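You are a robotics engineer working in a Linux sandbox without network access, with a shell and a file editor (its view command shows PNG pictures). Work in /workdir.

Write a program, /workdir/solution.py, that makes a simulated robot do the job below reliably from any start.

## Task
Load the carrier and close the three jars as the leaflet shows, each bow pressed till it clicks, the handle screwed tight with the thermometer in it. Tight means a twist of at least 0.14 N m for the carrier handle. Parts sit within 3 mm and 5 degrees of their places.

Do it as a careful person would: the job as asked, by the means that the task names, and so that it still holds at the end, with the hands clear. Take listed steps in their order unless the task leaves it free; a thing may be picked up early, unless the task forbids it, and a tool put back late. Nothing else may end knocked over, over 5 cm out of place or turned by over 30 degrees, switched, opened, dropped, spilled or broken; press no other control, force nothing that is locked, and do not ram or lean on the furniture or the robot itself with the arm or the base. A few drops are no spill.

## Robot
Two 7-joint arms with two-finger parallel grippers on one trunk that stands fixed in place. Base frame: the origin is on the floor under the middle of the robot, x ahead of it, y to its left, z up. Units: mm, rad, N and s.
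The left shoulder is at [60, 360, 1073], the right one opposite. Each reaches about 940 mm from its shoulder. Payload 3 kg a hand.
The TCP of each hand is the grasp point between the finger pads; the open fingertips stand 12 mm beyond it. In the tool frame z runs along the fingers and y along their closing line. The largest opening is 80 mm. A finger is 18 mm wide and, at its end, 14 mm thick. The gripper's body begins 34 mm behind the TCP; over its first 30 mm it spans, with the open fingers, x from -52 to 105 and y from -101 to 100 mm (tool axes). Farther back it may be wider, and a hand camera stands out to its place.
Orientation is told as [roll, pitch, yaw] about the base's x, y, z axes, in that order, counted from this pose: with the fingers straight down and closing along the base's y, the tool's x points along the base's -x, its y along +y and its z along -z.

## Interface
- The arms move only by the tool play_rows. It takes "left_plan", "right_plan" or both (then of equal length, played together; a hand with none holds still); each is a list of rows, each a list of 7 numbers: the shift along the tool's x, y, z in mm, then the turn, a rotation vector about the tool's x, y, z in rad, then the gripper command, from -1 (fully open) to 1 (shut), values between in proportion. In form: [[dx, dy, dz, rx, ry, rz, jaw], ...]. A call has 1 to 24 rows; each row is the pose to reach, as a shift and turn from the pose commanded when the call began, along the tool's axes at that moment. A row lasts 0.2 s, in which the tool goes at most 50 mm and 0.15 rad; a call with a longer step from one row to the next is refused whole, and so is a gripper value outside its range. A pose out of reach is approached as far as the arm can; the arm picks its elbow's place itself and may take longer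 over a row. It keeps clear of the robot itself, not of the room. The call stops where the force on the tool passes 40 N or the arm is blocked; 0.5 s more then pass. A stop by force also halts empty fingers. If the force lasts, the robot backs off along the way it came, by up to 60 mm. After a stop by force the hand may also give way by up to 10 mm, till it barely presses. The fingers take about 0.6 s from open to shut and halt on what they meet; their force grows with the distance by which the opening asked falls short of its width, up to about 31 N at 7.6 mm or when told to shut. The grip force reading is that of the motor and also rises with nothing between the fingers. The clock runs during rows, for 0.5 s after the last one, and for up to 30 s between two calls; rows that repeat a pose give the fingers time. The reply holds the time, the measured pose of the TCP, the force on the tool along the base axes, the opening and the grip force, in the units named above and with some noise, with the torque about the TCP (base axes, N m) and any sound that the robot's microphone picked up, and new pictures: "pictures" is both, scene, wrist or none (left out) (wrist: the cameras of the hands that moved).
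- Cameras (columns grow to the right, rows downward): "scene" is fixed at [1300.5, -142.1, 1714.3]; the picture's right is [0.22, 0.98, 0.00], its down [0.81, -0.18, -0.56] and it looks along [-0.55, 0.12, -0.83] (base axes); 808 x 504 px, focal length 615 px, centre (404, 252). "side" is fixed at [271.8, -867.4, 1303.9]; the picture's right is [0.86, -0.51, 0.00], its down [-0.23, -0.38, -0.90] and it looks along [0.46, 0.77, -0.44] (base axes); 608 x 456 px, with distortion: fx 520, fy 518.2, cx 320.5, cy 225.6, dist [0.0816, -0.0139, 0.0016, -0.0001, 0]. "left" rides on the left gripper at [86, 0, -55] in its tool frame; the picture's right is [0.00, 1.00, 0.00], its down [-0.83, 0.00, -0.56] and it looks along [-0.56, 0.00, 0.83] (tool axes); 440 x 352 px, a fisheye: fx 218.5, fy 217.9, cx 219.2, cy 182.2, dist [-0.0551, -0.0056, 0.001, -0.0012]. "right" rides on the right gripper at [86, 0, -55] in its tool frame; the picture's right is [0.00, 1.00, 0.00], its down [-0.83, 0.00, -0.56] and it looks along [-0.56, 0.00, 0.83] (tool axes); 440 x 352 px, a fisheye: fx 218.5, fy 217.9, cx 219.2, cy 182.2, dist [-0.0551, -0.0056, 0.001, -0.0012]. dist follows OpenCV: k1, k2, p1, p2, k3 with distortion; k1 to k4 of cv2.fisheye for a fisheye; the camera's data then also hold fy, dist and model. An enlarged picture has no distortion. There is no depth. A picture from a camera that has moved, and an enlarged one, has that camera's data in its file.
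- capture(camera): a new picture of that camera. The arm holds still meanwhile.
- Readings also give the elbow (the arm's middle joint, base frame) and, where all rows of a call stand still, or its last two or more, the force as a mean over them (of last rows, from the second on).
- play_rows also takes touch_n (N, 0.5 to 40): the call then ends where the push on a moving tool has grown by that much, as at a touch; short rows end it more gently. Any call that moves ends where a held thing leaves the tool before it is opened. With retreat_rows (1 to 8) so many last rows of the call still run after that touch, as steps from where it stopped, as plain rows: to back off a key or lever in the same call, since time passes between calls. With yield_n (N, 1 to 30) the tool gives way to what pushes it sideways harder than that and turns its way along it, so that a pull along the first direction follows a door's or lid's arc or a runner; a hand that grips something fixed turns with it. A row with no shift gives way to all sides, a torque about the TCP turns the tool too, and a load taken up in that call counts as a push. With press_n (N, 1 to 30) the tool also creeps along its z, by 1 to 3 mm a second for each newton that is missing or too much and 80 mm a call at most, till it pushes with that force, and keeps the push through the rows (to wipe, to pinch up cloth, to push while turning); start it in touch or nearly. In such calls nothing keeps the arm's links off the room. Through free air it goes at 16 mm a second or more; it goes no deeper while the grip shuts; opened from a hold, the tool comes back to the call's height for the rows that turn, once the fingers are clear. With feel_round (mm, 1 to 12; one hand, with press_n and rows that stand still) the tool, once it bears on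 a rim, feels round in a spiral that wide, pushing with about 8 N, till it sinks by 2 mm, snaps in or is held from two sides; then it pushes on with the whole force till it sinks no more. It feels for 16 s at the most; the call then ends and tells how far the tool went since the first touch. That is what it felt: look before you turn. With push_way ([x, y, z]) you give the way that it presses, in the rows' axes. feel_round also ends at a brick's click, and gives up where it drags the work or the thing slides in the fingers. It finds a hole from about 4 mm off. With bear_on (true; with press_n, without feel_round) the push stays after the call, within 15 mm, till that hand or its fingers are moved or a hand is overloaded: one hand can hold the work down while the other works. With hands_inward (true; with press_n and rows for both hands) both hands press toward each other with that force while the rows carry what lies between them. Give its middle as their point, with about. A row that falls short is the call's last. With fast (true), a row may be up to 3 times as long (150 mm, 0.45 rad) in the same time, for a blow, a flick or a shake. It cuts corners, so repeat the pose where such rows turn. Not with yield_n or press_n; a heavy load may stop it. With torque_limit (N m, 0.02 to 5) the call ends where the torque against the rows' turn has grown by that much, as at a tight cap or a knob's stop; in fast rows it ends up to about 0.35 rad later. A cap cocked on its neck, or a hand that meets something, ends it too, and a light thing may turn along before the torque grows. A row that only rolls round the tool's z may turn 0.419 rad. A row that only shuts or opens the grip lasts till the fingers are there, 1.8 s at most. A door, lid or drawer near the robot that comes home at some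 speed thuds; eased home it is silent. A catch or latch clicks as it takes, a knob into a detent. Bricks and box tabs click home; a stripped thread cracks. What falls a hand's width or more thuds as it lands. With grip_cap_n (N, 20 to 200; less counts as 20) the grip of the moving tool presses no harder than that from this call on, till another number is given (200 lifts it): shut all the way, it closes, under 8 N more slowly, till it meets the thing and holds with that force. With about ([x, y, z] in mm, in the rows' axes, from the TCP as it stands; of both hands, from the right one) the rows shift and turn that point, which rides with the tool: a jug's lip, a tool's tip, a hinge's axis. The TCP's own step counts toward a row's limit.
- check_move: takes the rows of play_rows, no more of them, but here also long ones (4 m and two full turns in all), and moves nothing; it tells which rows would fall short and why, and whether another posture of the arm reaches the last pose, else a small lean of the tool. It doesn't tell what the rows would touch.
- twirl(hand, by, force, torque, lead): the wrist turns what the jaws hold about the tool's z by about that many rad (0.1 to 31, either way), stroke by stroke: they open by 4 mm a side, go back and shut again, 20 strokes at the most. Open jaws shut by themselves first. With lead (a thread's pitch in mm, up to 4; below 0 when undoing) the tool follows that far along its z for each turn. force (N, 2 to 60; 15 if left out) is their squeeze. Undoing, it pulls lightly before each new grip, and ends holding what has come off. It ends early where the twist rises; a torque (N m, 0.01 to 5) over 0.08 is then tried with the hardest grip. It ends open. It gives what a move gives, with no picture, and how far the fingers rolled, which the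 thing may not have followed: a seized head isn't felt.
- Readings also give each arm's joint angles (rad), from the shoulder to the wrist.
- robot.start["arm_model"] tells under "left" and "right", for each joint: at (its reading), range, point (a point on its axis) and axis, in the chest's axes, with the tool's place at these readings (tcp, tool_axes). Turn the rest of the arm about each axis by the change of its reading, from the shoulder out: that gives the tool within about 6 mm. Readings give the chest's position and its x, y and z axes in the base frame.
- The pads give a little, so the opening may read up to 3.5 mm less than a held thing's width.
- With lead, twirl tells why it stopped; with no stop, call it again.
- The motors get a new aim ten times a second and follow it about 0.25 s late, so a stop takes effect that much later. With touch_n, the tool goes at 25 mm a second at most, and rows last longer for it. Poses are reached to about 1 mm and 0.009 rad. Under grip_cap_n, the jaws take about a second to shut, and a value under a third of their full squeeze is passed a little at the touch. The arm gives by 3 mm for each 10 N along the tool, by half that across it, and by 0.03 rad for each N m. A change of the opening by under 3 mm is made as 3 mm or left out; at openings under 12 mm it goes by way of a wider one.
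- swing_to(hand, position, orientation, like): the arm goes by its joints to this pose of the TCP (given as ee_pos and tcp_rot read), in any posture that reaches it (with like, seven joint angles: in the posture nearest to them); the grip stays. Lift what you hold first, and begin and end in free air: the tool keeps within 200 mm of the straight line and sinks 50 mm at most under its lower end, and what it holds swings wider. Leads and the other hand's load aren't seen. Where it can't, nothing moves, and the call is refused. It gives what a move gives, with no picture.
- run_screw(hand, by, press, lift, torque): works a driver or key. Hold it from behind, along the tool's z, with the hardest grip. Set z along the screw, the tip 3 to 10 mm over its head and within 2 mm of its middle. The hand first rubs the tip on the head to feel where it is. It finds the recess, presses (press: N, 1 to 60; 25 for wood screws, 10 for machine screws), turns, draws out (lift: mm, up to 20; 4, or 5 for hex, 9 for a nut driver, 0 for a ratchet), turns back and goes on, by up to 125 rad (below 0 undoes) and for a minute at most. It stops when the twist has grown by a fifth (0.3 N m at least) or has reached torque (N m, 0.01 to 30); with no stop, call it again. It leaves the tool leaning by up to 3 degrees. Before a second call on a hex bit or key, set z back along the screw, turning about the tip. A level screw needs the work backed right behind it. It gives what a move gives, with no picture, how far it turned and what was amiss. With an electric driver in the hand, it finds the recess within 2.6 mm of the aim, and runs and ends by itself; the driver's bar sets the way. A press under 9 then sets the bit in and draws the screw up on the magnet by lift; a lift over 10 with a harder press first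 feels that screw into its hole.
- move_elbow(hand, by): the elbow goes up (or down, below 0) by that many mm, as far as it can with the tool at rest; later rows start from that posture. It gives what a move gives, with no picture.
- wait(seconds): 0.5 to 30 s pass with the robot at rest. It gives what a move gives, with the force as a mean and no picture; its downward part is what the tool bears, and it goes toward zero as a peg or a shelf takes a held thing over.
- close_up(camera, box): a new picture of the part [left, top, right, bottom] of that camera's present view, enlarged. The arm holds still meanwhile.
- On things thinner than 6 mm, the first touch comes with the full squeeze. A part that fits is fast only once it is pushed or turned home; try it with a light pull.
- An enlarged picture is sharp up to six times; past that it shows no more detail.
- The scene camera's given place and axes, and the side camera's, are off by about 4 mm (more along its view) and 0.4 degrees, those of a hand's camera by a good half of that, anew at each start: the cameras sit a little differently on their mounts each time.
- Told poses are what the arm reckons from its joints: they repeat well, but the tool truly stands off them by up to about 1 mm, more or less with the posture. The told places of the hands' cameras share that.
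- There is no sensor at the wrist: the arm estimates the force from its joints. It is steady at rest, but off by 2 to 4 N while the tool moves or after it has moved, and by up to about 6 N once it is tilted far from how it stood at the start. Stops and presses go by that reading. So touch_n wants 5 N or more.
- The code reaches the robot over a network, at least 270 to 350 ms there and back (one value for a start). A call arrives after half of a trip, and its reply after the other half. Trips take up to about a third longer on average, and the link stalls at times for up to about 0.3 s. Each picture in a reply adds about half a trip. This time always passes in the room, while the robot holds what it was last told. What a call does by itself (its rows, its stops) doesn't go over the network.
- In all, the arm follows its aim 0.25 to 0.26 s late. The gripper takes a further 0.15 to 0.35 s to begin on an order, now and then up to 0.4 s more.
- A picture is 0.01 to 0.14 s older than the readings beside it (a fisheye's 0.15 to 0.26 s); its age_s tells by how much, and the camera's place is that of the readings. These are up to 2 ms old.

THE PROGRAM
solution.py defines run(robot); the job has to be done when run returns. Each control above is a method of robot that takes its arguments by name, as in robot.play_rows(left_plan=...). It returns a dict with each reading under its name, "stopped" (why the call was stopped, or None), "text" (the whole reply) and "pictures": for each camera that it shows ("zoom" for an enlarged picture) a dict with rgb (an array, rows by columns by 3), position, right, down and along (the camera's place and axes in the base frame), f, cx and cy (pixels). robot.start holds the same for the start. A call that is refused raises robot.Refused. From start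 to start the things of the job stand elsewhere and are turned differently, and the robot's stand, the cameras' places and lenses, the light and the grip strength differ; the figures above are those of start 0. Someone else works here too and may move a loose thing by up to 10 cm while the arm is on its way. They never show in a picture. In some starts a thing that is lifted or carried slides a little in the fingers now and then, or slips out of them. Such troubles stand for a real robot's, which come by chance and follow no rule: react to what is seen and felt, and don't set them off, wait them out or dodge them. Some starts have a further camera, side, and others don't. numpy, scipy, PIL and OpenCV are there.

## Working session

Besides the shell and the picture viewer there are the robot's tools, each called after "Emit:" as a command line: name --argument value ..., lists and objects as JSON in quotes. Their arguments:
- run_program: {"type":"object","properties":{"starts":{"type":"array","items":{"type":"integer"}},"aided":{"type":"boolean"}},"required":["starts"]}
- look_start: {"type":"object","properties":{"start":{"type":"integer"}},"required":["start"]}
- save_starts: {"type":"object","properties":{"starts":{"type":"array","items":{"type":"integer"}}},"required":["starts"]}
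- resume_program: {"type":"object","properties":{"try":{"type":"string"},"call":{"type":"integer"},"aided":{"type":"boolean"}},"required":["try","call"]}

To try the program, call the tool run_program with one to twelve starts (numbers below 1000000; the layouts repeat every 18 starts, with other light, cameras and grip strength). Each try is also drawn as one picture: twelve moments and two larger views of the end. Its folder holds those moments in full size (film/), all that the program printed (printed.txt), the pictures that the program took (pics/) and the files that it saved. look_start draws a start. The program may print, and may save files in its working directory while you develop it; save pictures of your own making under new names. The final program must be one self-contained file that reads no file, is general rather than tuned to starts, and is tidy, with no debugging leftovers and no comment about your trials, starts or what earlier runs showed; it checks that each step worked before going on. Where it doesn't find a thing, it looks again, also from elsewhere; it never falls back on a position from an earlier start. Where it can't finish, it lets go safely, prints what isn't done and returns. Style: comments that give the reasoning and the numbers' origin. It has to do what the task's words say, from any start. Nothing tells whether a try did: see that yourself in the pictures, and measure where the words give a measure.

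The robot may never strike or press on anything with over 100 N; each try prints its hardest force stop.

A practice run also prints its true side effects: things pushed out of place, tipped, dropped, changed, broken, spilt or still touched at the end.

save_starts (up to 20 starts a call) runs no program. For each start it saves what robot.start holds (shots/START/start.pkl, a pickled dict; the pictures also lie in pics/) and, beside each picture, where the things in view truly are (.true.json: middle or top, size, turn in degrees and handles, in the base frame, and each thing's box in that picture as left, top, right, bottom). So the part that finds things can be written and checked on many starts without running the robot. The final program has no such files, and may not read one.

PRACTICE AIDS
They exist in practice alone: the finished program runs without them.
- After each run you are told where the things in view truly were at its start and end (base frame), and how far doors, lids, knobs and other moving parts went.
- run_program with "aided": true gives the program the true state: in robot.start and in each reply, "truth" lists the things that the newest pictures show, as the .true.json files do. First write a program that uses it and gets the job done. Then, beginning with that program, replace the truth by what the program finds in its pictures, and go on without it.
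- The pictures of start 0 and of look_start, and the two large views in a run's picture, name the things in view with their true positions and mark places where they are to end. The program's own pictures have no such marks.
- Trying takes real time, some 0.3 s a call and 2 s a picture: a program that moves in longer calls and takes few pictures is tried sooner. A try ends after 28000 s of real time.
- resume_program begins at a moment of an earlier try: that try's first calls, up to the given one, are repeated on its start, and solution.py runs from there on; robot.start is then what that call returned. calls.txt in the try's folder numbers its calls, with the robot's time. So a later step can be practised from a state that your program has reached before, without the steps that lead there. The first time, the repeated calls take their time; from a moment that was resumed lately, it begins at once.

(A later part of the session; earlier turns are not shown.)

```bash
cd /workdir && ls && wc -l src/* dev/* && cat tools/build.sh && cat src/p1_geom.py src/p2_shapes.py
```

```text
__pycache__
dev
pics
runs
shots
solution.py
src
start0
tools
   165 src/p1_geom.py
   134 src/p2_shapes.py
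   215 src/p3_vision.py
   101 src/p4_world.py
   236 src/p5_arm.py
    80 src/p6_grasps.py
   237 src/p7_job.py
   308 src/p8_steps.py
   148 dev/base0.py
    28 dev/e1.py
    24 dev/e10.py
    21 dev/e11.py
    26 dev/e12.py
    50 dev/e13.py
    11 dev/e14.py
    24 dev/e2.py
    21 dev/e3.py
    29 dev/e4.py
    30 dev/e5.py
    23 dev/e6.py
    11 dev/e7.py
    18 dev/e8.py
    14 dev/e9.py
    61 dev/log.py
  2015 total
#!/bin/bash
cd /workdir; if [ "$1" = final ]; then cat src/p*.py > solution.py; else cat src/p*.py dev/log.py "$@" > solution.py; fi; python3 -m py_compile solution.py && wc -l solution.py
import itertools
from dataclasses import dataclass, field
from functools import lru_cache

import cv2
import numpy as np
from scipy.spatial import cKDTree
from scipy.spatial.transform import Rotation

# ---------------------------------------------------------------- geometry

DEG = np.pi / 180
EX, EY, UP = np.eye(3)


def turn(vector):
    """The rotation matrix of a rotation vector."""
    return Rotation.from_rotvec(vector).as_matrix()


def turn_of(matrix):
    """The rotation vector of a rotation matrix."""
    return Rotation.from_matrix(matrix).as_rotvec()


def unit(v):
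    return v / np.maximum(np.linalg.norm(v, axis=-1, keepdims=True), 1e-9)


def wrap(angle, period=2 * np.pi):
    return (angle + period / 2) % period - period / 2


def heading(v):
    return np.arctan2(v[1], v[0])


def level(angle):
    """The level unit vector with this heading."""
    return np.array([np.cos(angle), np.sin(angle), 0.0])


def apart(a, b):
    """The level distance between two points."""
    return float(np.hypot(a[0] - b[0], a[1] - b[1]))


def grid(*ticks):
    """All combinations of the ticks, one to a row."""
    return np.stack(np.meshgrid(*ticks, indexing="ij"), -1).reshape(-1, len(ticks))


def angle_between(R, S):
    """The angle of the turn from one orientation to another."""
    return np.arccos(np.clip(((R * S).sum() - 1) / 2, -1, 1))


def from_stretch(points, a, b):
    """The level distances of the points from the stretch a-b."""
    way, offsets = (b - a)[:2], points[:, :2] - a[:2]
    share = np.clip(offsets @ way / max(way @ way, 1e-9), 0, 1)
    return np.linalg.norm(offsets - share[:, None] * way, axis=1)


def shortest_turn(a, b):
    """The smallest rotation vector that takes direction a to direction b."""
    axis = np.cross(a, b)
    return unit(axis) * np.arctan2(np.linalg.norm(axis), a @ b)


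class Pose:
    """A place and an orientation (columns: the axes); a @ b chains them."""

    def __init__(self, p=(0, 0, 0), R=np.eye(3)):
        self.p, self.R = np.array(p, float), np.array(R, float)

    def __matmul__(self, other):
        return Pose(self.p + self.R @ other.p, self.R @ other.R)

    def __call__(self, points):
        return np.asarray(points, float) @ self.R.T + self.p

    def inv(self):
        return Pose(-self.R.T @ self.p, self.R.T)

    def local(self, points):
        return (np.asarray(points, float) - self.p) @ self.R

    def moved(self, shift):
        return Pose(self.p + shift, self.R)

    def raised(self, height):
        return self.moved(height * UP)

    def turned(self, vector, about):
        R = turn(vector)
        return Pose(about + R @ (self.p - about), R @ self.R)


class Box:
    """A box by its middle, its size and its axes."""

    def __init__(self, middle, size, R=np.eye(3)):
        self.pose, self.half = Pose(middle, R), np.array(size, float) / 2

    def cross(self, pose, points, ways, margin):
        """For rays point + t way: the t at which each enters and leaves the solid, grown by the margin."""
        frame = pose @ self.pose
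        d = ways @ frame.R
        return self.span(frame.local(points), np.where(np.abs(d) < 1e-4, 1e-4, d), margin)

    def span(self, a, d, margin):
        half = np.maximum(self.half + margin, 0.01)
        t0, t1 = (-half - a) / d, (half - a) / d
        return np.minimum(t0, t1).max(1), np.maximum(t0, t1).min(1)

    def skin(self, step):
        """Points on the surface, at most `step` apart."""
        points = grid(*[np.linspace(-1, 1, int(np.ceil(2 * h / step)) + 1) for h in self.half])
        return self.pose(points[np.abs(points).max(1) == 1] * self.half)


class Cylinder(Box):
    """A cylinder along z, from z0 to z1."""

    def __init__(self, radius, z0, z1, at=(0, 0)):
        super().__init__((at[0], at[1], (z0 + z1) / 2), (2 * radius, 2 * radius, z1 - z0))

    def span(self, a, d, margin):
        radius, _, half = np.maximum(self.half + margin, 0.01).T
        dd, ad = (d[:, :2] ** 2).sum(1), (a[:, :2] * d[:, :2]).sum(1)
        gap = ad ** 2 - dd * ((a[:, :2] ** 2).sum(1) - radius ** 2)
        root = np.sqrt(np.maximum(gap, 0))
        t0, t1 = (-half - a[:, 2]) / d[:, 2], (half - a[:, 2]) / d[:, 2]
        enter = np.maximum((-ad - root) / dd, np.minimum(t0, t1))
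        return np.where(gap > 0, enter, np.inf), np.minimum((root - ad) / dd, np.maximum(t0, t1))

    def skin(self, step):
        radius, _, half = self.half
        rows = np.linspace(-half, half, int(np.ceil(2 * half / step)) + 1)
        return self.pose(np.vstack([circle(radius, z, step=step)[0] for z in rows]))


def hidden(points, eye, screens, margin):
    """Which of the points lie behind one of the (pose, solid) pairs, each grown by the margin."""
    hit = np.zeros(len(points), bool)
    for pose, solid in screens:
        enter, leave = solid.cross(pose, points, eye - points, margin)
        hit |= np.maximum(enter, 0) < np.minimum(leave, 1)
    return hit


def circle(radius, z, at=(0, 0), step=2.0):
    """Points and tangents along a circle about z."""
    a = np.linspace(0, 2 * np.pi, max(12, int(2 * np.pi * radius / step)), endpoint=False)
    c, s = np.cos(a), np.sin(a)
    return np.stack([at[0] + radius * c, at[1] + radius * s, z + 0 * a], 1), np.stack([-s, c, 0 * a], 1)


def line(a, b, step=2.0):
    """Points and tangents along a straight edge."""
    a, b = np.array(a, float), np.array(b, float)
    n = max(1, round(np.linalg.norm(b - a) / step))
    return a + (b - a) * (np.arange(n)[:, None] + 0.5) / n, np.tile(unit(b - a), (n, 1))


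# ---------------------------------------------------------------- the parts
# All sizes (mm) are measured in enlarged pictures. A part's frame is that of its place in the
# finished job: z points up and the origin is the point that it rests on.

TABLE = 740.5
WORK_X, WORK_Y = (500, 1010), (-700, 700)       # the part of the table that the arms reach


@dataclass(eq=False)
class Shape:
    name: str
    count: int                                  # how many of them there are
    symmetry: int                               # it looks the same at so many turns about z; 24 stands for round
    solids: list                                # what a hand must keep clear of
    edges: list = field(default_factory=list)   # what shows in a picture wherever it is seen from
    walls: list = field(default_factory=list)   # (radius, z0, z1) of round walls that show two flanks
    opaque: list = None                         # what hides its edges; the solids, unless it is glass or hollow

    def __post_init__(self):
        if self.opaque is None:
            self.opaque = self.solids
        self.spins = [Pose(R=R) for R in round_turns(self.symmetry, np.eye(3))]
        self.skins = [solid.skin(6) for solid in self.solids]
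        self.skin = np.vstack(self.skins)
        self.middle = (self.skin.min(0) + self.skin.max(0)) / 2
        self.radius = np.linalg.norm(self.skin - self.middle, axis=1).max()


def round_turns(count, *rests, period=360):
    return [turn(UP * period * DEG * k / count) @ R for R in rests for k in range(count)]


def rectangle(x0, x1, y, z, step):
    corners = [(x0, -y, z), (x1, -y, z), (x1, y, z), (x0, y, z)]
    return [line(corners[i - 1], corners[i], step) for i in range(4)]


def bow_shape():
    """A strip 12 wide and 1.2 thick: feet with hooks, legs, shoulders, and a hump in the middle."""
    half = [(31.33, -24.3), (29.56, -22.6), (30.78, -20.4), (30.74, -0.96), (28.35, 1.18),
            (11.06, 0), (7.58, 2.85), (7.57, 11.84), (5.15, 14.35)]
    path = np.array([(x, 0, z) for x, z in half] + [(-x, 0, z) for x, z in half[::-1]])
    strip, edges = [], [line(end - 6 * EY, end + 6 * EY, 1.5) for end in path[[0, -1]]]
    for a, b in zip(path, path[1:]):
        along = unit(b - a)
        out = np.cross(along, EY)
        strip.append(Box((a + b) / 2, (np.linalg.norm(b - a), 12, 1.2), np.column_stack([along, EY, out])))
        edges += [line(a + shift, b + shift, 1.5) for shift in grid([-6, 6], [-0.6, 0.6]) @ (EY, out)]
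    return Shape("bow", 3, 2, [Box((0, 0, -11.4), (64, 12, 26.4)), Box((0, 0, 8), (16.4, 12, 14))], edges, opaque=strip)


CUPS = [56 * level(a * DEG) for a in (90, 210, 330)]
PLATE = 92
CARRIER = Shape(
    "carrier", 1, 3,
    [Cylinder(PLATE, 0, 5), Cylinder(12, 5, 13), Cylinder(4, 13, 23)] + [Cylinder(32.5, 5, 20, c) for c in CUPS],
    [circle(PLATE, 5, step=3), circle(12, 13)] + [circle(r, 20, c, 4) for c in CUPS for r in (30.5, 32.5)])
JAR = Shape(
    "jar", 3, 24, [Cylinder(29, 0, 67), Cylinder(22, 67, 76)],
    [circle(19.45, 73, step=1), circle(26, 60), circle(29.2, 67, step=4)], [(26, 20, 60)],
    [Cylinder(26, 3, 60), Cylinder(22.7, 60, 63), Cylinder(19.4, 60, 73)])
RING = Shape(
    "ring", 3, 24, [Cylinder(29, 0, 3)], [circle(r, z) for r in (23.05, 29) for z in (0, 3)],
    opaque=[Box(R @ (26, 0, 1.5), (5.6, 10, 3), R) for R in round_turns(16, np.eye(3))])
LID = Shape(
    "lid", 3, 24, [Cylinder(28.7, 0, 13)],
    [circle(28.7, 6.1), circle(27, 12.2), circle(16.5, 12), circle(19.6, 12), circle(23.2, 6, step=4),
     circle(28.7, 0, step=4)], opaque=[])
BOW = bow_shape()
HANDLE = Shape(
    "handle", 1, 24, [Cylinder(12, 0, 12), Cylinder(8, 12, 104), Cylinder(15.6, 105, 129)],
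    [circle(12, 0), circle(12, 12), circle(15.6, 105.5), circle(15.6, 128), circle(5.3, 130)],
    [(12, 0, 12), (7.8, 12, 104), (15.6, 106, 128)])
THERMOMETER = Shape(
    "thermometer", 1, 24, [Cylinder(2.7, 2, 70), Cylinder(21, 71.5, 82)],
    [circle(21, 72), circle(21, 82), line((-1, 0, 0), (1, 0, 0))], [(2.7, 4, 70), (21, 72, 82)])
BOARD = Shape(
    "board", 1, 1, [Box((0, 0, 4), (220, 280, 8)), Cylinder(12, 8, 50, (60, 60)), Cylinder(3.5, 8, 21, (60, -60))]
    + [Box((x, 0, 12.5), (6, 260, 9)) for x in (-73, -37)],
    rectangle(-110, 110, 140, 8, 6) + rectangle(-76, -70, 130, 17, 12) + rectangle(-40, -34, 130, 17, 12)
    + [circle(12, 50, (60, 60))])
# An A3 sheet that leans back by 27 degrees, with 30 mm to spare at each side; x points away from the reader.
LEAFLET = Shape("leaflet", 1, 1, [Box(turn(EY * 27 * DEG) @ (30, 0, 149), (60, 480, 298), turn(EY * 27 * DEG))])

# Colours as ranges of log(red / green), log(blue / green) and log(green), each less the table's.
# Wet fruit can glare white, so its range takes in steel.
COLOURS = {
    "table": ((-0.08, -0.08, -9), (0.05, 0.06, 9)),
    "fruit": ((0.14, -9, -0.9), (9, 0.2, 9)),
    "rubber": ((0.6, -9, -9), (9, 0.1, 9)),
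    "glass": ((0.02, 0.02, 0.1), (0.3, 0.3, 9)),
    "steel": ((0.04, -0.04, -9), (0.36, 0.3, 9)),
    "black": ((0.05, 0.03, -9), (0.4, 0.4, -0.12)),
    "wood": ((0.26, -0.35, -9), (0.6, -0.03, 9)),
}


@dataclass
class Lying:
    """How a loose part may lie, for the search."""
    marks: list         # (colour, point of the part)
    height: float       # of the first mark over the table
    turns: list
    loose: tuple        # how far a pose of the search may be off, as for refine
    match: float        # the least share of its outline that has to show
    step: float = 3.0


def on_side(rise):
    """Lying with its y up and its top end raised by so many degrees."""
    return turn(EX * (90 - rise) * DEG)


def ring_of(colour, radius, z):
    return [(colour, radius * level(a) + z * UP) for a in np.arange(5) * 0.4 * np.pi]


# The parts that are easiest to tell come first; what they cover is left out of the later searches.
LYING = {
    CARRIER: Lying([("steel", (0, 0, 5))] + ring_of("steel", 70, 5), 5, round_turns(24, np.eye(3), period=120),
                   (5, 5, 3, 0, 0, 5), 0.6),
    BOARD: Lying([("wood", (0, 0, 8)), ("wood", (-95, 90, 8)), ("wood", (-95, -90, 8))], 8, round_turns(120, np.eye(3)),
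                 (5, 5, 0, 0, 0, 3), 0.6, 6.0),
    RING: Lying(ring_of("rubber", 26, 3), 16, [np.eye(3)], (5, 5, 8, 0, 0, 0), 0.8),
    JAR: Lying([("fruit", (0, 0, 73))] + ring_of("fruit", 14, 73), 73, [np.eye(3)], (5, 5, 3, 0, 0, 0), 0.55),
    HANDLE: Lying([("black", (0, 0, 117))] + [("steel", (0, 0, z)) for z in (90, 50, 8)], 19,
                  round_turns(120, on_side(2)), (5, 5, 5, 4, 4, 0), 0.5),
    LID: Lying([("glass", (0, 0, 9))] + ring_of("glass", 22, 9), 9, [np.eye(3)], (5, 5, 3, 0, 0, 0), 0.45),
    BOW: Lying([("steel", p) for p in ((0, 6, 14.3), (30.8, 6, -18), (-30.8, 6, -18), (20, 6, 0.6), (-20, 6, 0.6))], 12,
               round_turns(60, on_side(0)), (5, 3, 5, 0, 5, 0), 0.48),
    THERMOMETER: Lying([("steel", (0, 0, z)) for z in (50, 77, 30, 8)], 19,
                       round_turns(72, on_side(0), on_side(15)), (5, 5, 5, 6, 6, 0), 0.5),
}
```

```bash
cd /workdir && cat src/p3_vision.py src/p4_world.py
```

```text
# ---------------------------------------------------------------- pictures


class View:
    """An enlarged picture (a plain pinhole one), with its edges."""

    BINS = 12

    def __init__(self, picture, camera):
        self.camera = camera
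        self.f, self.centre = picture["f"], np.array([picture["cx"], picture["cy"]]) - 0.5
        self.rgb = cv2.GaussianBlur(picture["rgb"].astype(np.float32), (0, 0), 1.0)
        self.size = np.array(self.rgb.shape[1::-1])
        # The root evens out the contrast of edges in shadow and in light. The gradient is kept with
        # its angle doubled, so that dark on light counts like light on dark, in any colour.
        tone = np.sqrt(self.rgb + 8)
        gx, gy = (cv2.Sobel(tone, cv2.CV_32F, *way, scale=1 / 8) for way in ((1, 0), (0, 1)))
        self.gradient = np.dstack([(gx * gx - gy * gy).sum(2), (2 * gx * gy).sum(2)])
        # Most pixels show no edge: their gradient is the grain of this camera.
        self.grain = max(np.sqrt(np.median(np.linalg.norm(self.gradient, axis=2))), 0.012)
        self.responses, self.masks = {}, {}

    def project(self, points):
        v = self.camera.local(points)
        return self.centre + self.f * v[..., :2] / np.maximum(v[..., 2:], 1)

    def inside(self, pixels, border=3):
        return ((pixels > border) & (pixels < self.size - 1 - border)).all(-1)

    def normals(self, points, tangents):
        n = unit(self.project(points + 0.1 * tangents) - self.project(points))
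        return np.stack([-n[..., 1], n[..., 0]], -1)

    def scale(self, point):
        """Pixels to the millimetre at that point."""
        return self.f / max(self.camera.local(point)[2], 1)

    def lookup(self, image, pixels, *more):
        u, v = np.moveaxis(np.clip(np.rint(pixels), 0, self.size - 1).astype(int), -1, 0)
        return image[(v, u, *more)]

    def mask(self, colour):
        """Where the picture shows this colour. The table top, the greenest large area in view, is
        the reference, which takes out the camera's cast and exposure."""
        if not self.masks:
            log = np.log(self.rgb + 4)
            tint = np.dstack([log[..., 0] - log[..., 1], log[..., 2] - log[..., 1], log[..., 1]])
            greyness = 2 * tint[..., 0] + tint[..., 1]
            tint -= np.median(tint[greyness < np.percentile(greyness, 5) + 0.12], axis=0)
            for name, (low, high) in COLOURS.items():
                self.masks[name] = cv2.inRange(tint, low, high)
        return self.masks[colour]

    def cover(self, outlines):
        """A mask of the convex hulls of these sets of points."""
        mask = np.zeros(self.rgb.shape[:2], np.uint8)
        for points in outlines:
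            pixels = np.clip(self.project(points), -5000, 5000).astype(np.int32)
            cv2.fillConvexPoly(mask, cv2.convexHull(pixels), 1)
        return cv2.dilate(mask, np.ones((5, 5), np.uint8))

    def response(self, slack):
        """For each direction of edge: how clearly (0 to 1) one lies within `slack` pixels."""
        slack = max(1, round(slack))
        if slack not in self.responses:
            soft = self.gradient / (np.linalg.norm(self.gradient, axis=2, keepdims=True) + (4 * self.grain) ** 2)
            disc = cv2.getStructuringElement(cv2.MORPH_ELLIPSE, (2 * slack + 1,) * 2)
            maps = [np.maximum(soft @ np.float32(level(2 * np.pi * k / self.BINS)[:2]), 0) ** 4
                    for k in range(self.BINS)]
            self.responses[slack] = np.dstack([cv2.GaussianBlur(cv2.dilate(m, disc), (0, 0), slack / 2) for m in maps])
        return self.responses[slack]

    def edges_near(self, pixels, normals, width):
        """Along each normal, the way in pixels to the nearest clear edge that runs across it (or nan)."""
        steps = np.arange(-np.ceil(width) - 1, np.ceil(width) + 1.1, 0.5)
        at = (pixels[:, None] + steps[:, None] * normals[:, None]).astype(np.float32)
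        g = cv2.remap(self.gradient, at, None, cv2.INTER_CUBIC)
        nx, ny = normals.T[:, :, None]
        along = g[..., 0] * (nx * nx - ny * ny) + g[..., 1] * 2 * nx * ny
        e = np.sqrt(np.maximum(along, 0)) / self.grain
        a, b, c = e[:, :-2], e[:, 1:-1], e[:, 2:]
        peak = (b >= a) & (b > c) & (b > 2.5) & (along > 0.75 * np.linalg.norm(g, axis=2))[:, 1:-1]
        # A faint edge gives way to a strong one beside it, a far one to a near one.
        merit = peak * np.sqrt(b) * np.exp(-(steps[1:-1] / width) ** 2)
        i, k = np.arange(len(e)), merit.argmax(1)
        a, b, c = a[i, k], b[i, k], c[i, k]
        offset = steps[k + 1] + 0.25 * (c - a) / np.maximum(2 * b - a - c, 1e-6)
        return np.where(merit[i, k] > 0, offset, np.nan)


def outline(view, shape, pose, screens=()):
    """The points and tangents (base frame) of the shape's edges that the camera can see, given the
    (pose, solid) pairs that may screen it."""
    eye = pose.local(view.camera.p)
    parts = list(shape.edges)
    for radius, z0, z1 in shape.walls:
        half = np.arccos(min(1.0, radius / max(np.hypot(eye[0], eye[1]), 1e-6)))
        for side in (-half, half):
            foot = radius * level(heading(eye) + side)
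            parts.append(line(foot + z0 * UP, foot + z1 * UP))
    points, tangents = (np.vstack(x) for x in zip(*parts))
    seen = ~hidden(points, eye, [(Pose(), s) for s in shape.opaque], -0.25)
    points, tangents = pose(points[seen]), tangents[seen] @ pose.R.T
    seen = ~hidden(points, view.camera.p, screens, 1.0)
    return points[seen], tangents[seen]


def rough_scores(view, shape, R, places, slack, screens=(), most=90):
    """How well the shape, turned by R, meets edges within `slack` mm at each of the places."""
    middle = places.mean(0)
    points, tangents = outline(view, shape, Pose(middle, R), screens)
    if len(points) < 8:
        return np.zeros(len(places))
    some = np.linspace(0, len(points) - 1, min(most, len(points))).astype(int)
    points, normals = points[some], view.normals(points[some], tangents[some])
    bins = np.rint(np.arctan2(normals[:, 1], normals[:, 0]) / np.pi * view.BINS).astype(int) % view.BINS
    pixels = view.project(points + (places - middle)[:, None])
    shown = view.inside(pixels)
    found = view.lookup(view.response(slack * view.scale(middle)), pixels, bins) * shown
    return found.sum(1) / np.maximum(shown.sum(1), 0.8 * len(points))


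@dataclass
class Fit:
    pose: Pose
    match: float = 0.0      # share of the visible outline that lies on edges of the picture
    count: int = 0          # points of the outline in view


def refine(view, shape, guess, loose, pivot, start, slack, screens=()):
    """Fit the outline to the picture's edges by Gauss-Newton steps with Tukey's weights. `loose` tells
    how far the guess may be off: along (mm) and about (degrees) its own three axes, at its point `pivot`."""
    pose, axes, scale = start, guess.R, view.scale(guess(shape.middle))
    prior = 1 / (np.maximum(loose, 1e-3) * np.repeat([1, DEG], 3)) ** 2
    finest = max(1.5, 0.45 * scale)
    for width in np.geomspace(max(slack * scale, finest), finest, 5).tolist() + [finest]:
        points, tangents = outline(view, shape, pose, screens)
        shown = view.inside(view.project(points))
        if shown.sum() < 10:
            return Fit(pose)
        points, normals = points[shown], view.normals(points[shown], tangents[shown])
        offsets = view.edges_near(view.project(points), normals, width)
        good = np.isfinite(offsets)
        v = view.camera.local(points[good])
        n = normals[good]
        pull = np.column_stack([n, -(n * v[:, :2]).sum(1) / v[:, 2]]) * view.f / v[:, 2:] @ view.camera.R.T
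        J = np.hstack([pull @ axes, np.cross(points[good] - pose(pivot), pull) @ axes])
        off = np.concatenate([(pose(pivot) - guess(pivot)) @ axes, turn_of(pose.R @ guess.R.T) @ axes])
        step = np.zeros(6)
        for _ in range(3):
            # Neighbouring points err alike, so each counts as if it were good to a millimetre only.
            w = np.maximum(1 - ((offsets[good] - J @ step) / (1.5 * width)) ** 2, 0) ** 2 / max(scale, 2) ** 2
            step = np.linalg.solve(J.T * w @ J + np.diag(prior), J.T * w @ offsets[good] - prior * off)
        pose = pose.turned(axes @ step[3:], pose(pivot)).moved(axes @ step[:3])
    return Fit(pose, float((np.abs(offsets[good] - J @ step) < 0.7 * finest).sum() / len(points)), len(points))


def track(view, shape, guess, loose, pivot, screens):
    """Find the shape near the guess: first on grids that reach twice `loose` and get finer, which
    keeps the fit from locking on a neighbouring edge, then by refine, from there and from the guess."""
    lever = np.abs(np.vstack([points for points, _ in shape.edges]) - pivot).max() * DEG
    unit_mm = np.repeat([1, lever], 3)
    reach, best = 2 * np.array(loose, float) * unit_mm, guess
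    while True:
        step = max(1.0, reach[:3].max() / 6, reach[3:].max() / 3.5)
        counts = (reach / step + 0.4).astype(int)
        ticks = [np.arange(-n, n + 1) * step / k for n, k in zip(counts, unit_mm)]
        shifts, tries = grid(*ticks[:3]) @ guess.R.T, []
        for angles in grid(*ticks[3:]):
            R = best.R @ turn(angles * DEG)
            places = best(pivot) - R @ pivot + shifts
            scores = rough_scores(view, shape, R, places, 0.6 * step, screens)
            tries.append((scores.max(), Pose(places[scores.argmax()], R)))
        best = max(tries, key=lambda t: t[0])[1]
        if step == 1.0:
            fits = [refine(view, shape, guess, loose, pivot, start, 1.2, screens) for start in (guess, best)]
            return max(fits, key=lambda fit: fit.match)
        reach = np.minimum(reach, [1.7 * step] * 3 + [step] * 3)


def search(view, shape, lying, taken):
    """All fits of the shape, lying anywhere in a wide picture, whose colours are right.
    `taken` masks the parts of the picture that known things account for."""
    step = lying.step
    near = np.ones((2 * round(step * 0.8) + 1,) * 2, np.uint8)
    masks = {colour: cv2.dilate(view.mask(colour), near) for colour, _ in lying.marks}

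    def with_colour(pivots, colour, offset):
        pixels = view.project(pivots + offset)
        return pivots[view.inside(pixels) & (view.lookup(masks[colour], pixels) > 0)]

    # The shape turns about its first mark. Flanks and slants depend on the line of sight, so the
    # places are tried in tiles of 120 mm.
    colour, pivot = lying.marks[0]
    pivots = with_colour(grid(np.arange(*WORK_X, step), np.arange(*WORK_Y, step), [TABLE + lying.height]), colour, 0)
    pivots = pivots[view.lookup(taken, view.project(pivots)) == 0]
    tiles = (pivots[:, :2] // 120) @ (1, 100)
    tries = []
    for tile in np.unique(tiles):
        for R in lying.turns:
            some = pivots[tiles == tile]
            for colour, point in lying.marks[1:]:
                some = with_colour(some, colour, R @ np.subtract(point, pivot))
            if len(some):
                places = some - R @ pivot
                scores = rough_scores(view, shape, R, places, 0.7 * step)
                tries += [(scores[i], Pose(places[i], R)) for i in np.argsort(-scores)[:60] if scores[i] > 0.45]
    tried, fits = [], []
    for _, pose in sorted(tries, key=lambda t: -t[0]):
        if len(tried) < 10 and all(apart(pose(shape.middle), other) > 3 * step for other in tried):
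            tried.append(pose(shape.middle))
            fits.append(refine(view, shape, pose, lying.loose, shape.middle, pose, step))
    return fits


# ---------------------------------------------------------------- what is known of the table


class Trouble(Exception):
    """A step didn't go as it should."""


class Thing:
    """A part. Its pose is kept relative to what bears it: a hand, another part, or (None) the table."""

    def __init__(self, shape, pose):
        self.shape, self.base, self.offset = shape, None, pose

    def put(self, pose, base):
        self.base, self.offset = base, base.pose.inv() @ pose if base else pose

    @property
    def pose(self):
        return self.base.pose @ self.offset if self.base else self.offset

    @property
    def middle(self):
        return self.pose(self.shape.middle)

    @property
    def skin(self):
        return self.pose(self.shape.skin)


class World:
    def __init__(self):
        self.things = []
        self.top = None         # the outline of the table top
        self.mirages = []       # (shape, place) where a wide picture showed what a close one didn't
        self.fallen = []        # things that have left a hand and are still to be looked for

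    def all(self, shape):
        return [thing for thing in self.things if thing.shape is shape]

    def lacks(self, shape):
        return len(self.all(shape)) < shape.count

    def screens(self, but):
        return [(thing.pose, solid) for thing in self.things if thing is not but for solid in thing.shape.solids]

    def room(self, points, margins, skip=(), floor=0.0):
        """How far the points can sink before one meets a thing, or the height `floor` over the table.
        Each point keeps its margin sideways. Below 0, they have to rise by that much."""
        room = points[:, 2].min() - TABLE - floor
        for thing in self.things:
            near = np.hypot(*(points - thing.middle)[:, :2].T) < thing.shape.radius + 1.5 * margins
            if thing not in skip and near.any():
                for solid in thing.shape.solids:
                    enter, leave = solid.cross(thing.pose, points[near], -UP[None], margins[near, None])
                    room = np.min(enter + margins[near], where=enter < leave, initial=room)
        return room

    def rest(self, thing):
        """Put the thing down on what lies under it, if it seems to hover or sink in by a few mm only."""
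        room = self.room(thing.skin, np.ones(len(thing.skin)), [thing])
        if abs(room) < 4:
            thing.put(thing.pose.raised(-room), thing.base)

    def inland(self, places):
        """How far each place lies inside the edge of the table."""
        return np.array([cv2.pointPolygonTest(self.top, (x, y), True) for x, y in places[:, :2].tolist()])

    def find_furniture(self, views):
        """The table top by its colour, and the leaflet by where it hides the far part of that."""
        xs, ys = np.arange(400.0, 1090, 5), np.arange(-800.0, 801, 10)
        points = grid(ys, xs, [TABLE])[:, (1, 0, 2)]
        seen, green = np.zeros((2, len(points)), bool)
        for view in views:
            pixels = view.project(points)
            seen |= view.inside(pixels)
            green |= view.inside(pixels) & (view.lookup(view.mask("table"), pixels) > 0)
        seen, green = seen.reshape(len(ys), -1), green.reshape(len(ys), -1)
        green = cv2.morphologyEx(green.astype(np.uint8), cv2.MORPH_OPEN, np.ones((2, 3), np.uint8)) > 0
        self.top = cv2.convexHull(points[green.ravel(), :2].astype(np.float32))
        # Where the green ends early, it ends at the sheet's foot or at one of its sides. The foot
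        # is the line through most of those ends.
        ends = np.array([(xs[row][-1], y) for y, row, shown in zip(ys, green, seen[:, -1])
                         if shown and row.any() and not row[-4:].any()]).reshape(-1, 2)
        lines = [(np.abs((ends - end) @ level(a)[:2]) < 5, a) for end in ends for a in np.arange(-40, 41) * DEG]
        on_foot, angle = max(lines, key=lambda line: line[0].sum(), default=(np.zeros(0), 0))
        if on_foot.sum() >= 15 and not self.all(LEAFLET):
            foot = ends[on_foot]
            self.things.append(Thing(LEAFLET, Pose((*(foot[0] + foot[-1]) / 2, TABLE), turn(angle * UP))))

    def find_parts(self, views, shapes):
        """Search wide pictures for those of these parts that are missing."""
        for shape in filter(self.lacks, shapes):
            known = [thing.pose(skin) for thing in self.things if thing.shape is not BOARD for skin in thing.shape.skins]
            fits = [fit for view in views for fit in search(view, shape, LYING[shape], view.cover(known))]
            for fit in sorted(fits, key=lambda fit: -fit.match):
                thing = Thing(shape, fit.pose)
                known_already = any(apart(thing.middle, other.middle) < 30 for other in self.all(shape))
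                refuted = sum(s is shape and apart(thing.middle, p) < 10 for s, p in self.mirages) >= 2
                if fit.match >= LYING[shape].match and self.lacks(shape) and not known_already and not refuted:
                    self.things.append(thing)
```

```bash
cd /workdir && cat src/p5_arm.py src/p6_grasps.py
```

```text
# ---------------------------------------------------------------- the arms

DOWN = np.diag([-1.0, 1.0, -1.0])       # the tool's axes at roll, pitch and yaw 0
CAMERA = Pose((86, 0, -55), np.column_stack([EY, unit(np.array([-0.826, 0, -0.564])), unit(np.array([-0.564, 0, 0.826]))]))
PALM = [Box((0, 0, -67), (64, 204, 66)), Box((-42, 0, -67), (20, 60, 66))]
CAMERA_BOX = Box((68, 0, -56), (74, 50, 40))
BODY_POINTS = np.vstack([solid.skin(16) for solid in PALM + [CAMERA_BOX]])
# From the arm's model: the wrist's centre lies 207 mm up the tool and 88 mm towards the shoulder,
# and the stretched arm puts it 719 mm from there. 6 mm are kept in hand.
WRIST_BACK, WRIST_ASIDE, STRETCH = 207, 88, 713
# Hand and load travel this high over the table, which clears a jar (76) that someone has moved.
TRAVEL_FLOOR = 78
TRAVEL_GAP = 10


def fingers(opening):
    return [solid for side in (-1, 1) for solid in (
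        Box((0, side * (opening / 2 + 7), -3), (18, 14, 30)), Box((0, side * (opening / 2 + 14), -24), (22, 26, 24)))]


@lru_cache(maxsize=None)
def finger_points(opening):
    return np.vstack([solid.skin(7) for solid in fingers(opening)])


def lean_of(pose):
    """The angle between the fingers and straight down."""
    return np.arccos(np.clip(-pose.R[2, 2], -1, 1))


class Link:
    """The robot, with its latest readings."""

    def __init__(self, robot):
        self.robot, self.readings = robot, dict(robot.start)

    def call(self, name, **arguments):
        try:
            reply = getattr(self.robot, name)(**arguments)
        except self.robot.Refused as refusal:
            raise Trouble(f"{name} was refused: {refusal}") from None
        self.readings.update(reply)
        return reply


class Arm:
    def __init__(self, link, world, name):
        self.link, self.world, self.name = link, world, name
        self.side = 1 if name == "left" else -1
        self.shoulder = np.add(link.readings["chest position"], link.readings["arm_model"][name]["point"][0])
        self.home = Pose((400, 450 * self.side, 1000), turn(-self.side * np.pi / 2 * UP) @ DOWN)
        self.aim = self.pose        # the pose that the robot was last told to hold; rows count from it
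        self.opening = 80           # as last told; 0 while it grips
        self.lens = Pose()          # where the camera truly is, seen from its told place
        self.load = self.grasp = None

    def reading(self, name):
        return self.link.readings[f"{self.name}_{name}"]

    @property
    def pose(self):
        return Pose(self.reading("ee_pos"), Rotation.from_euler("xyz", self.reading("tcp_rot")).as_matrix() @ DOWN)

    # -- what the arm can do

    def wrist(self, pose):
        """The wrist's centre, and the direction from the tool's axis to it."""
        z = pose.R[:, 2]
        on_axis = pose.p - WRIST_BACK * z
        inward = self.shoulder - on_axis
        aside = unit(inward - z * (inward @ z))
        return on_axis + WRIST_ASIDE * aside, aside

    def stretch(self, pose):
        return np.linalg.norm(self.wrist(pose)[0] - self.shoulder)

    def twist(self, pose):
        """How far the last joint stands from the middle of its range, which lies 45 degrees off."""
        x, y, _ = self.wrist(pose)[1] @ pose.R
        return wrap(np.arctan2(y, x) + self.side * 45 * DEG)

    def reaches(self, pose):
        """The last joint has 164 degrees either way, of which 150 are used."""
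        return self.stretch(pose) < STRETCH and abs(self.twist(pose)) < 150 * DEG

    def hull(self, pose, opening, margin):
        """Points on the outside of hand, wrist and forearm, and the margin that each needs sideways.
        Wrist and forearm are about 120 mm thick: points 60 mm under their axis stand for them."""
        wrist = self.wrist(pose)[0]
        axis = [pose((0, 0, -130)), pose((0, 0, -WRIST_BACK)), wrist, wrist + 100 * unit(self.shoulder - wrist)]
        groups = [(pose(finger_points(opening)), margin), (pose(BODY_POINTS), margin + 6), (axis - 60 * UP, margin + 60)]
        return np.vstack([points for points, _ in groups]), np.concatenate([np.full(len(p), m, float) for p, m in groups])

    def room(self, pose, opening, margin, skip=()):
        return self.world.room(*self.hull(pose, opening, margin), skip)

    def travel_height(self, poses, opening):
        """The least height of the TCP at which hand and load clear all things at each of these poses."""
        groups = []
        for pose in poses:
            flat = pose.raised(-pose.p[2])
            groups.append(self.hull(flat, opening, 16))
            if self.load:
                skin = (flat @ self.load.offset)(self.load.shape.skin[::3])
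                groups.append((skin, np.full(len(skin), 16.0)))
        points, margins = (np.concatenate(x) for x in zip(*groups))
        return TRAVEL_GAP - self.world.room(points, margins, [self.load], TRAVEL_FLOOR)

    def span(self):
        """The gap between the fingers, whether they are open or grip."""
        return self.opening or round(self.reading("gripper_width"))

    # -- moving

    def split(self, pose):
        """The orientation as a yaw, counted so that a sweep stays in the last joint's range, and a lean."""
        lean = shortest_turn(-UP, pose.R[:, 2])
        yawed = turn(-lean) @ pose.R @ DOWN
        middle = heading(pose.p - self.shoulder) - self.side * 45 * DEG
        return middle + wrap(heading(yawed[:, 0]) - middle), lean @ yawed

    def way(self, a, b, step):
        """Poses from a (left out) to b, a row apart. What is gripped upright stays so all along."""
        (yaw_a, lean_a), (yaw_b, lean_b) = self.split(a), self.split(b)
        turning = abs(yaw_b - yaw_a) + np.linalg.norm(lean_b - lean_a)
        count = int(np.ceil(max(np.linalg.norm(b.p - a.p) / step, turning / 0.13, 1)))
        return [Pose(a.p + t * (b.p - a.p), turn((yaw_a + t * (yaw_b - yaw_a)) * UP) @ turn(lean_a + t * (lean_b - lean_a)) @ DOWN)
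                for t in np.arange(1, count + 1) / count]

    def follow(self, poses, **stops):
        """Play the poses as rows. Tells whether one of the stops that were asked for ended them."""
        for first in range(0, len(poses), 20):      # 20 rows turn by less than half a turn
            rows = [[*self.aim.local(pose.p).tolist(), *turn_of(self.aim.R.T @ pose.R).tolist(), 1 - self.opening / 40]
                    for pose in poses[first:first + 20]]
            reply = self.link.call("play_rows", **{f"{self.name}_plan": rows}, **stops)
            self.aim = poses[first + len(rows) - 1]
            give = np.linalg.norm(self.reading("wrist_force"))      # a stretched arm gives by up to 0.7 mm a newton
            short = np.linalg.norm(self.pose.p - self.aim.p) > 10 + give or angle_between(self.pose.R, self.aim.R) > 0.1
            if reply["stopped"] or short or "press_n" in stops:
                self.aim = self.pose
            self.check_hold(reply["stopped"])
            if reply["stopped"] and stops and "passed its limit" not in reply["stopped"]:
                return True
            if reply["stopped"] or short and not stops:
                raise Trouble(reply["stopped"] or f"the {self.name} arm fell short")
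        return False

    def glide(self, *corners):
        """Go through free air. Each corner is played twice, so that the arm doesn't cut it."""
        poses = []
        for a, b in zip((self.aim, *corners), corners):
            if np.linalg.norm(b.p - a.p) > 0.05 or angle_between(a.R, b.R) > 0.002:
                poses += poses[-1:] + self.way(a, b, 25 if self.load else 40)
        if poses:
            self.follow(poses)
            # After a stop the aim is known from one reading only, and the servo leaves that about
            # 0.5 mm off. So each free move corrects the aim by a part of what it misses.
            miss = self.pose.p - self.aim.p
            share = 0.3 if np.linalg.norm(miss) < 2 else 1.0
            self.aim = self.aim.turned(share * turn_of(self.pose.R @ self.aim.R.T), self.aim.p).moved(share * miss)

    def settle(self, goal):
        """Glide to the goal, and again till the reading lies within 0.5 mm of it."""
        for _ in range(4):
            self.glide(goal)
            if np.linalg.norm(self.pose.p - goal.p) < 0.5:
                break

    def travel(self, goal):
        """Go up, across, and down as near to the goal as is safe without feeling the way."""
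        height = self.travel_height([self.aim] + self.way(self.aim, goal, 25), self.span())
        lowest = self.travel_height([goal], self.span())
        self.glide(*(pose.raised(max(0, z - pose.p[2])) for pose, z in ((self.aim, height), (goal, height), (goal, lowest))))

    def feel(self, goal, force, step):
        """Go to the goal unless something is touched on the way; tells whether it was.
        The stop comes 0.25 s late, so the step sets how hard the touch gets."""
        return self.follow(self.way(self.aim, goal, step), touch_n=force)

    def withdraw(self):
        """Draw the open fingers back along their length."""
        self.glide(self.aim @ Pose((0, 0, -60)))

    def park(self):
        if np.linalg.norm(self.aim.p - self.home.p) > 5:
            self.travel(self.home)

    # -- the gripper

    def open(self, opening):
        if opening != self.opening:
            self.opening = opening
            self.follow([self.aim])

    def grip(self, thing, grasp):
        """Shut the fingers, and take the thing as the load if their gap is its width."""
        self.open(0)
        if abs(self.reading("gripper_width") - grasp.width) > 3.5:
            self.open(grasp.opening)
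            raise Trouble(f"the {self.name} hand missed the {thing.shape.name}")
        self.load, self.grasp = thing, grasp
        spun = [thing.pose @ spin for spin in thing.shape.spins]
        thing.put(min(spun, key=lambda pose: angle_between(pose.R @ grasp.pose.R, self.pose.R)), self)
        thing.offset = thing.offset.moved(-thing.offset(grasp.spot)[1] * EY)      # the pads centre it

    def check_hold(self, stopped):
        if self.load and ("left the tool" in (stopped or "") or self.reading("gripper_width") < self.grasp.width - 3.5):
            self.world.fallen.append(self.load)
            self.release()
            raise Trouble(f"the {self.world.fallen[-1].shape.name} slipped from the {self.name} hand")

    def release(self, opening=None):
        thing, self.load = self.load, None
        if thing and thing.base is self:
            thing.put(thing.pose, None)
        self.open(opening or self.grasp.opening)

    # -- the camera

    def screens(self, own_camera):
        return [(self.pose, solid) for solid in fingers(self.span()) + PALM + ([] if own_camera else [CAMERA_BOX])]

    def snap(self, box):
        picture = self.link.call("close_up", camera=self.name, box=box)["pictures"]["zoom"]
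        axes = Rotation.from_matrix(np.column_stack([picture[k] for k in ("right", "down", "along")])).as_matrix()
        return View(picture, Pose(picture["position"], axes) @ self.lens)

    def look(self, points):
        """An enlarged picture of the square of the fisheye (f 218.5, k1 -0.055, 440 x 352) that shows the points."""
        v = (self.pose @ CAMERA).local(points)
        angle = np.arctan2(np.linalg.norm(v[:, :2], axis=1), v[:, 2])[:, None]
        pixels = np.clip((219, 182) + 218.5 * angle * (1 - 0.055 * angle ** 2) * unit(v[:, :2]), (70, 30), (370, 330))
        half = max(np.ptp(pixels, axis=0).max() / 2, 37)        # 74 px are enlarged six times
        middle = np.clip((pixels.min(0) + pixels.max(0)) / 2, half, np.array((440, 352)) - half)
        return self.snap(np.rint([*(middle - half), *(middle + half)]).astype(int).tolist())

# ---------------------------------------------------------------- grasps and seats
# A part is put in its place from above, with a PLACE grasp. Bows, handle and thermometer lie on
# their sides: one hand picks them up with a GIVE grasp and holds them out to the other. Where reach
# or room allow neither, a MOVE grasp first takes the part to a free spot.

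PLACE, GIVE, MOVE = range(3)


@dataclass(eq=False)
class Grasp:
    role: int
    pose: Pose          # of the tool, in the part's frame
    spot: np.ndarray    # the point of the part between the pads
    width: float        # of the part there
    opening: int
    play: float         # how much higher the hand may stay, to keep `gap` over what lies below
    gap: float
    cost: float


def grasps(role, spots, closing, along, width, opening, depth, play, lean=0, gap=1.5):
    """Grasps at these spots (best first), which lie `depth` beyond the TCP: either way round, and
    leaning by up to `lean` degrees about the closing line, which adds about 3.5 mm of reach a degree."""
    found = []
    for rank, spot in enumerate(np.array(spots, float)):
        for y, angle in itertools.product((closing, -closing), range(-lean, lean + 1, 10)):
            R = np.column_stack([np.cross(y, along), y, along]) @ turn(EY * angle * DEG)
            # A leaning finger gets lowest with one corner, so the spot goes towards that corner.
            pad = (-6 * np.clip(angle / 20, -1, 1), 0, depth)
            # A giving hand has to keep its camera out of the taking hand's way.
            keeps_role = abs(angle) <= 10 if role == PLACE else angle == 0 and y is closing
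            found.append(Grasp(role if keeps_role else MOVE, Pose(spot - R @ pad, R), spot, width, opening, play, gap,
                               10 * rank + abs(angle)))
    return found


GRASPS = {
    # By the wall of a cup, on the side away from the stud.
    CARRIER: [grasp for a in np.arange(0, 181, 30) * DEG
              for grasp in grasps(MOVE, [CUPS[0] + 31 * level(a) + 16 * UP], level(a), -UP, 4, 20, 9, 0)],
    JAR: grasps(PLACE, [(0, 0, 50)], EY, -UP, 57, 76, 7, 4, lean=40),
    # By its wall, so that it stays round, and with the fingertips no lower than the ring itself.
    RING: grasps(PLACE, [(0, 26, 1.5)], EY, -UP, 6, 20, 10.5, 1.2, lean=20, gap=0.3),
    LID: grasps(PLACE, [(0, 0, 4)], EY, -UP, 56, 74, 10, 1.5, lean=40),
    BOW: (grasps(PLACE, [(0, 0, 9)], EX, -UP, 15, 32, 6.5, 1)                                   # the hump
          + grasps(GIVE, [(0, 0, -11)], EX, -EY, 62.5, 78, 8, 2, lean=30)                       # across both legs
          + grasps(MOVE, [(30.8, 0, -11), (-30.8, 0, -11)], EX, -EY, 2, 16, 8, 2, lean=30)      # one leg
          + grasps(MOVE, [(19.3, 0, 0.6), (-19.3, 0, 0.6)], UP, -EY, 2, 16, 8, 2, lean=20)),    # one shoulder
    HANDLE: (grasps(PLACE, [(0, 0, 117)], EY, -UP, 31, 50, 5, 2)                                # the knob
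             + grasps(GIVE, [(0, 0, z) for z in (70, 52, 86, 32)], EX, -EY, 15, 32, 4, 4, lean=40)   # the shaft
             + grasps(MOVE, [(0, 13, 117.5)], UP, -EY, 25, 42, 8.5, 1)),                        # the knob's ends
    THERMOMETER: (grasps(PLACE, [(0, 0, 77)], EY, -UP, 42, 60, 3, 2)                            # the dial's rim
                  + grasps(GIVE, [(0, 0, z) for z in (48, 34, 20)], EX, -EY, 5, 22, 5, 4, lean=40)   # the stem
                  + grasps(MOVE, [(0, 13, 77)], UP, -EY, 11, 28, 5, 4)),                        # the dial's faces
}

# How far off a part's pose may be (as for refine) when it lies flat on what bears it, when it lies
# anyhow, and when it has slid in the fingers (about the tool's axes: the pads leave x and z free).
RESTING = {
    CARRIER: (3, 3, 0.7, 0, 0, 2), JAR: (4, 4, 0.5, 0, 0, 0), RING: (4, 4, 0.7, 0, 0, 0), LID: (4, 4, 0.5, 0, 0, 0),
    BOW: (4, 0.5, 4, 0, 4, 0), HANDLE: (4, 1.5, 4, 3, 3, 0), THERMOMETER: (4, 1.5, 4, 4, 4, 0),
}
ANYHOW = (4, 4, 4, 6, 6, 6)
IN_HAND = (2, 0.5, 2, 1.5, 2.5, 1.5)


@dataclass(eq=False)
class Seat:
    shape: Shape
    pose: Pose          # in the carrier's frame
    entry: float        # how far over its seat the part first meets what guides it
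    thing: Thing = None


def seats():
    """The leaflet's steps in their order. It shows all three bows lying the same way."""
    stacks = [Seat(shape, Pose(cup + z * UP), entry)
              for shape, z, entry in ((JAR, 5, 15), (RING, 72, 9), (LID, 75, 6), (BOW, 88.5, 25)) for cup in CUPS]
    return stacks + [Seat(HANDLE, Pose(13 * UP), 10), Seat(THERMOMETER, Pose(73 * UP), 70)]
```

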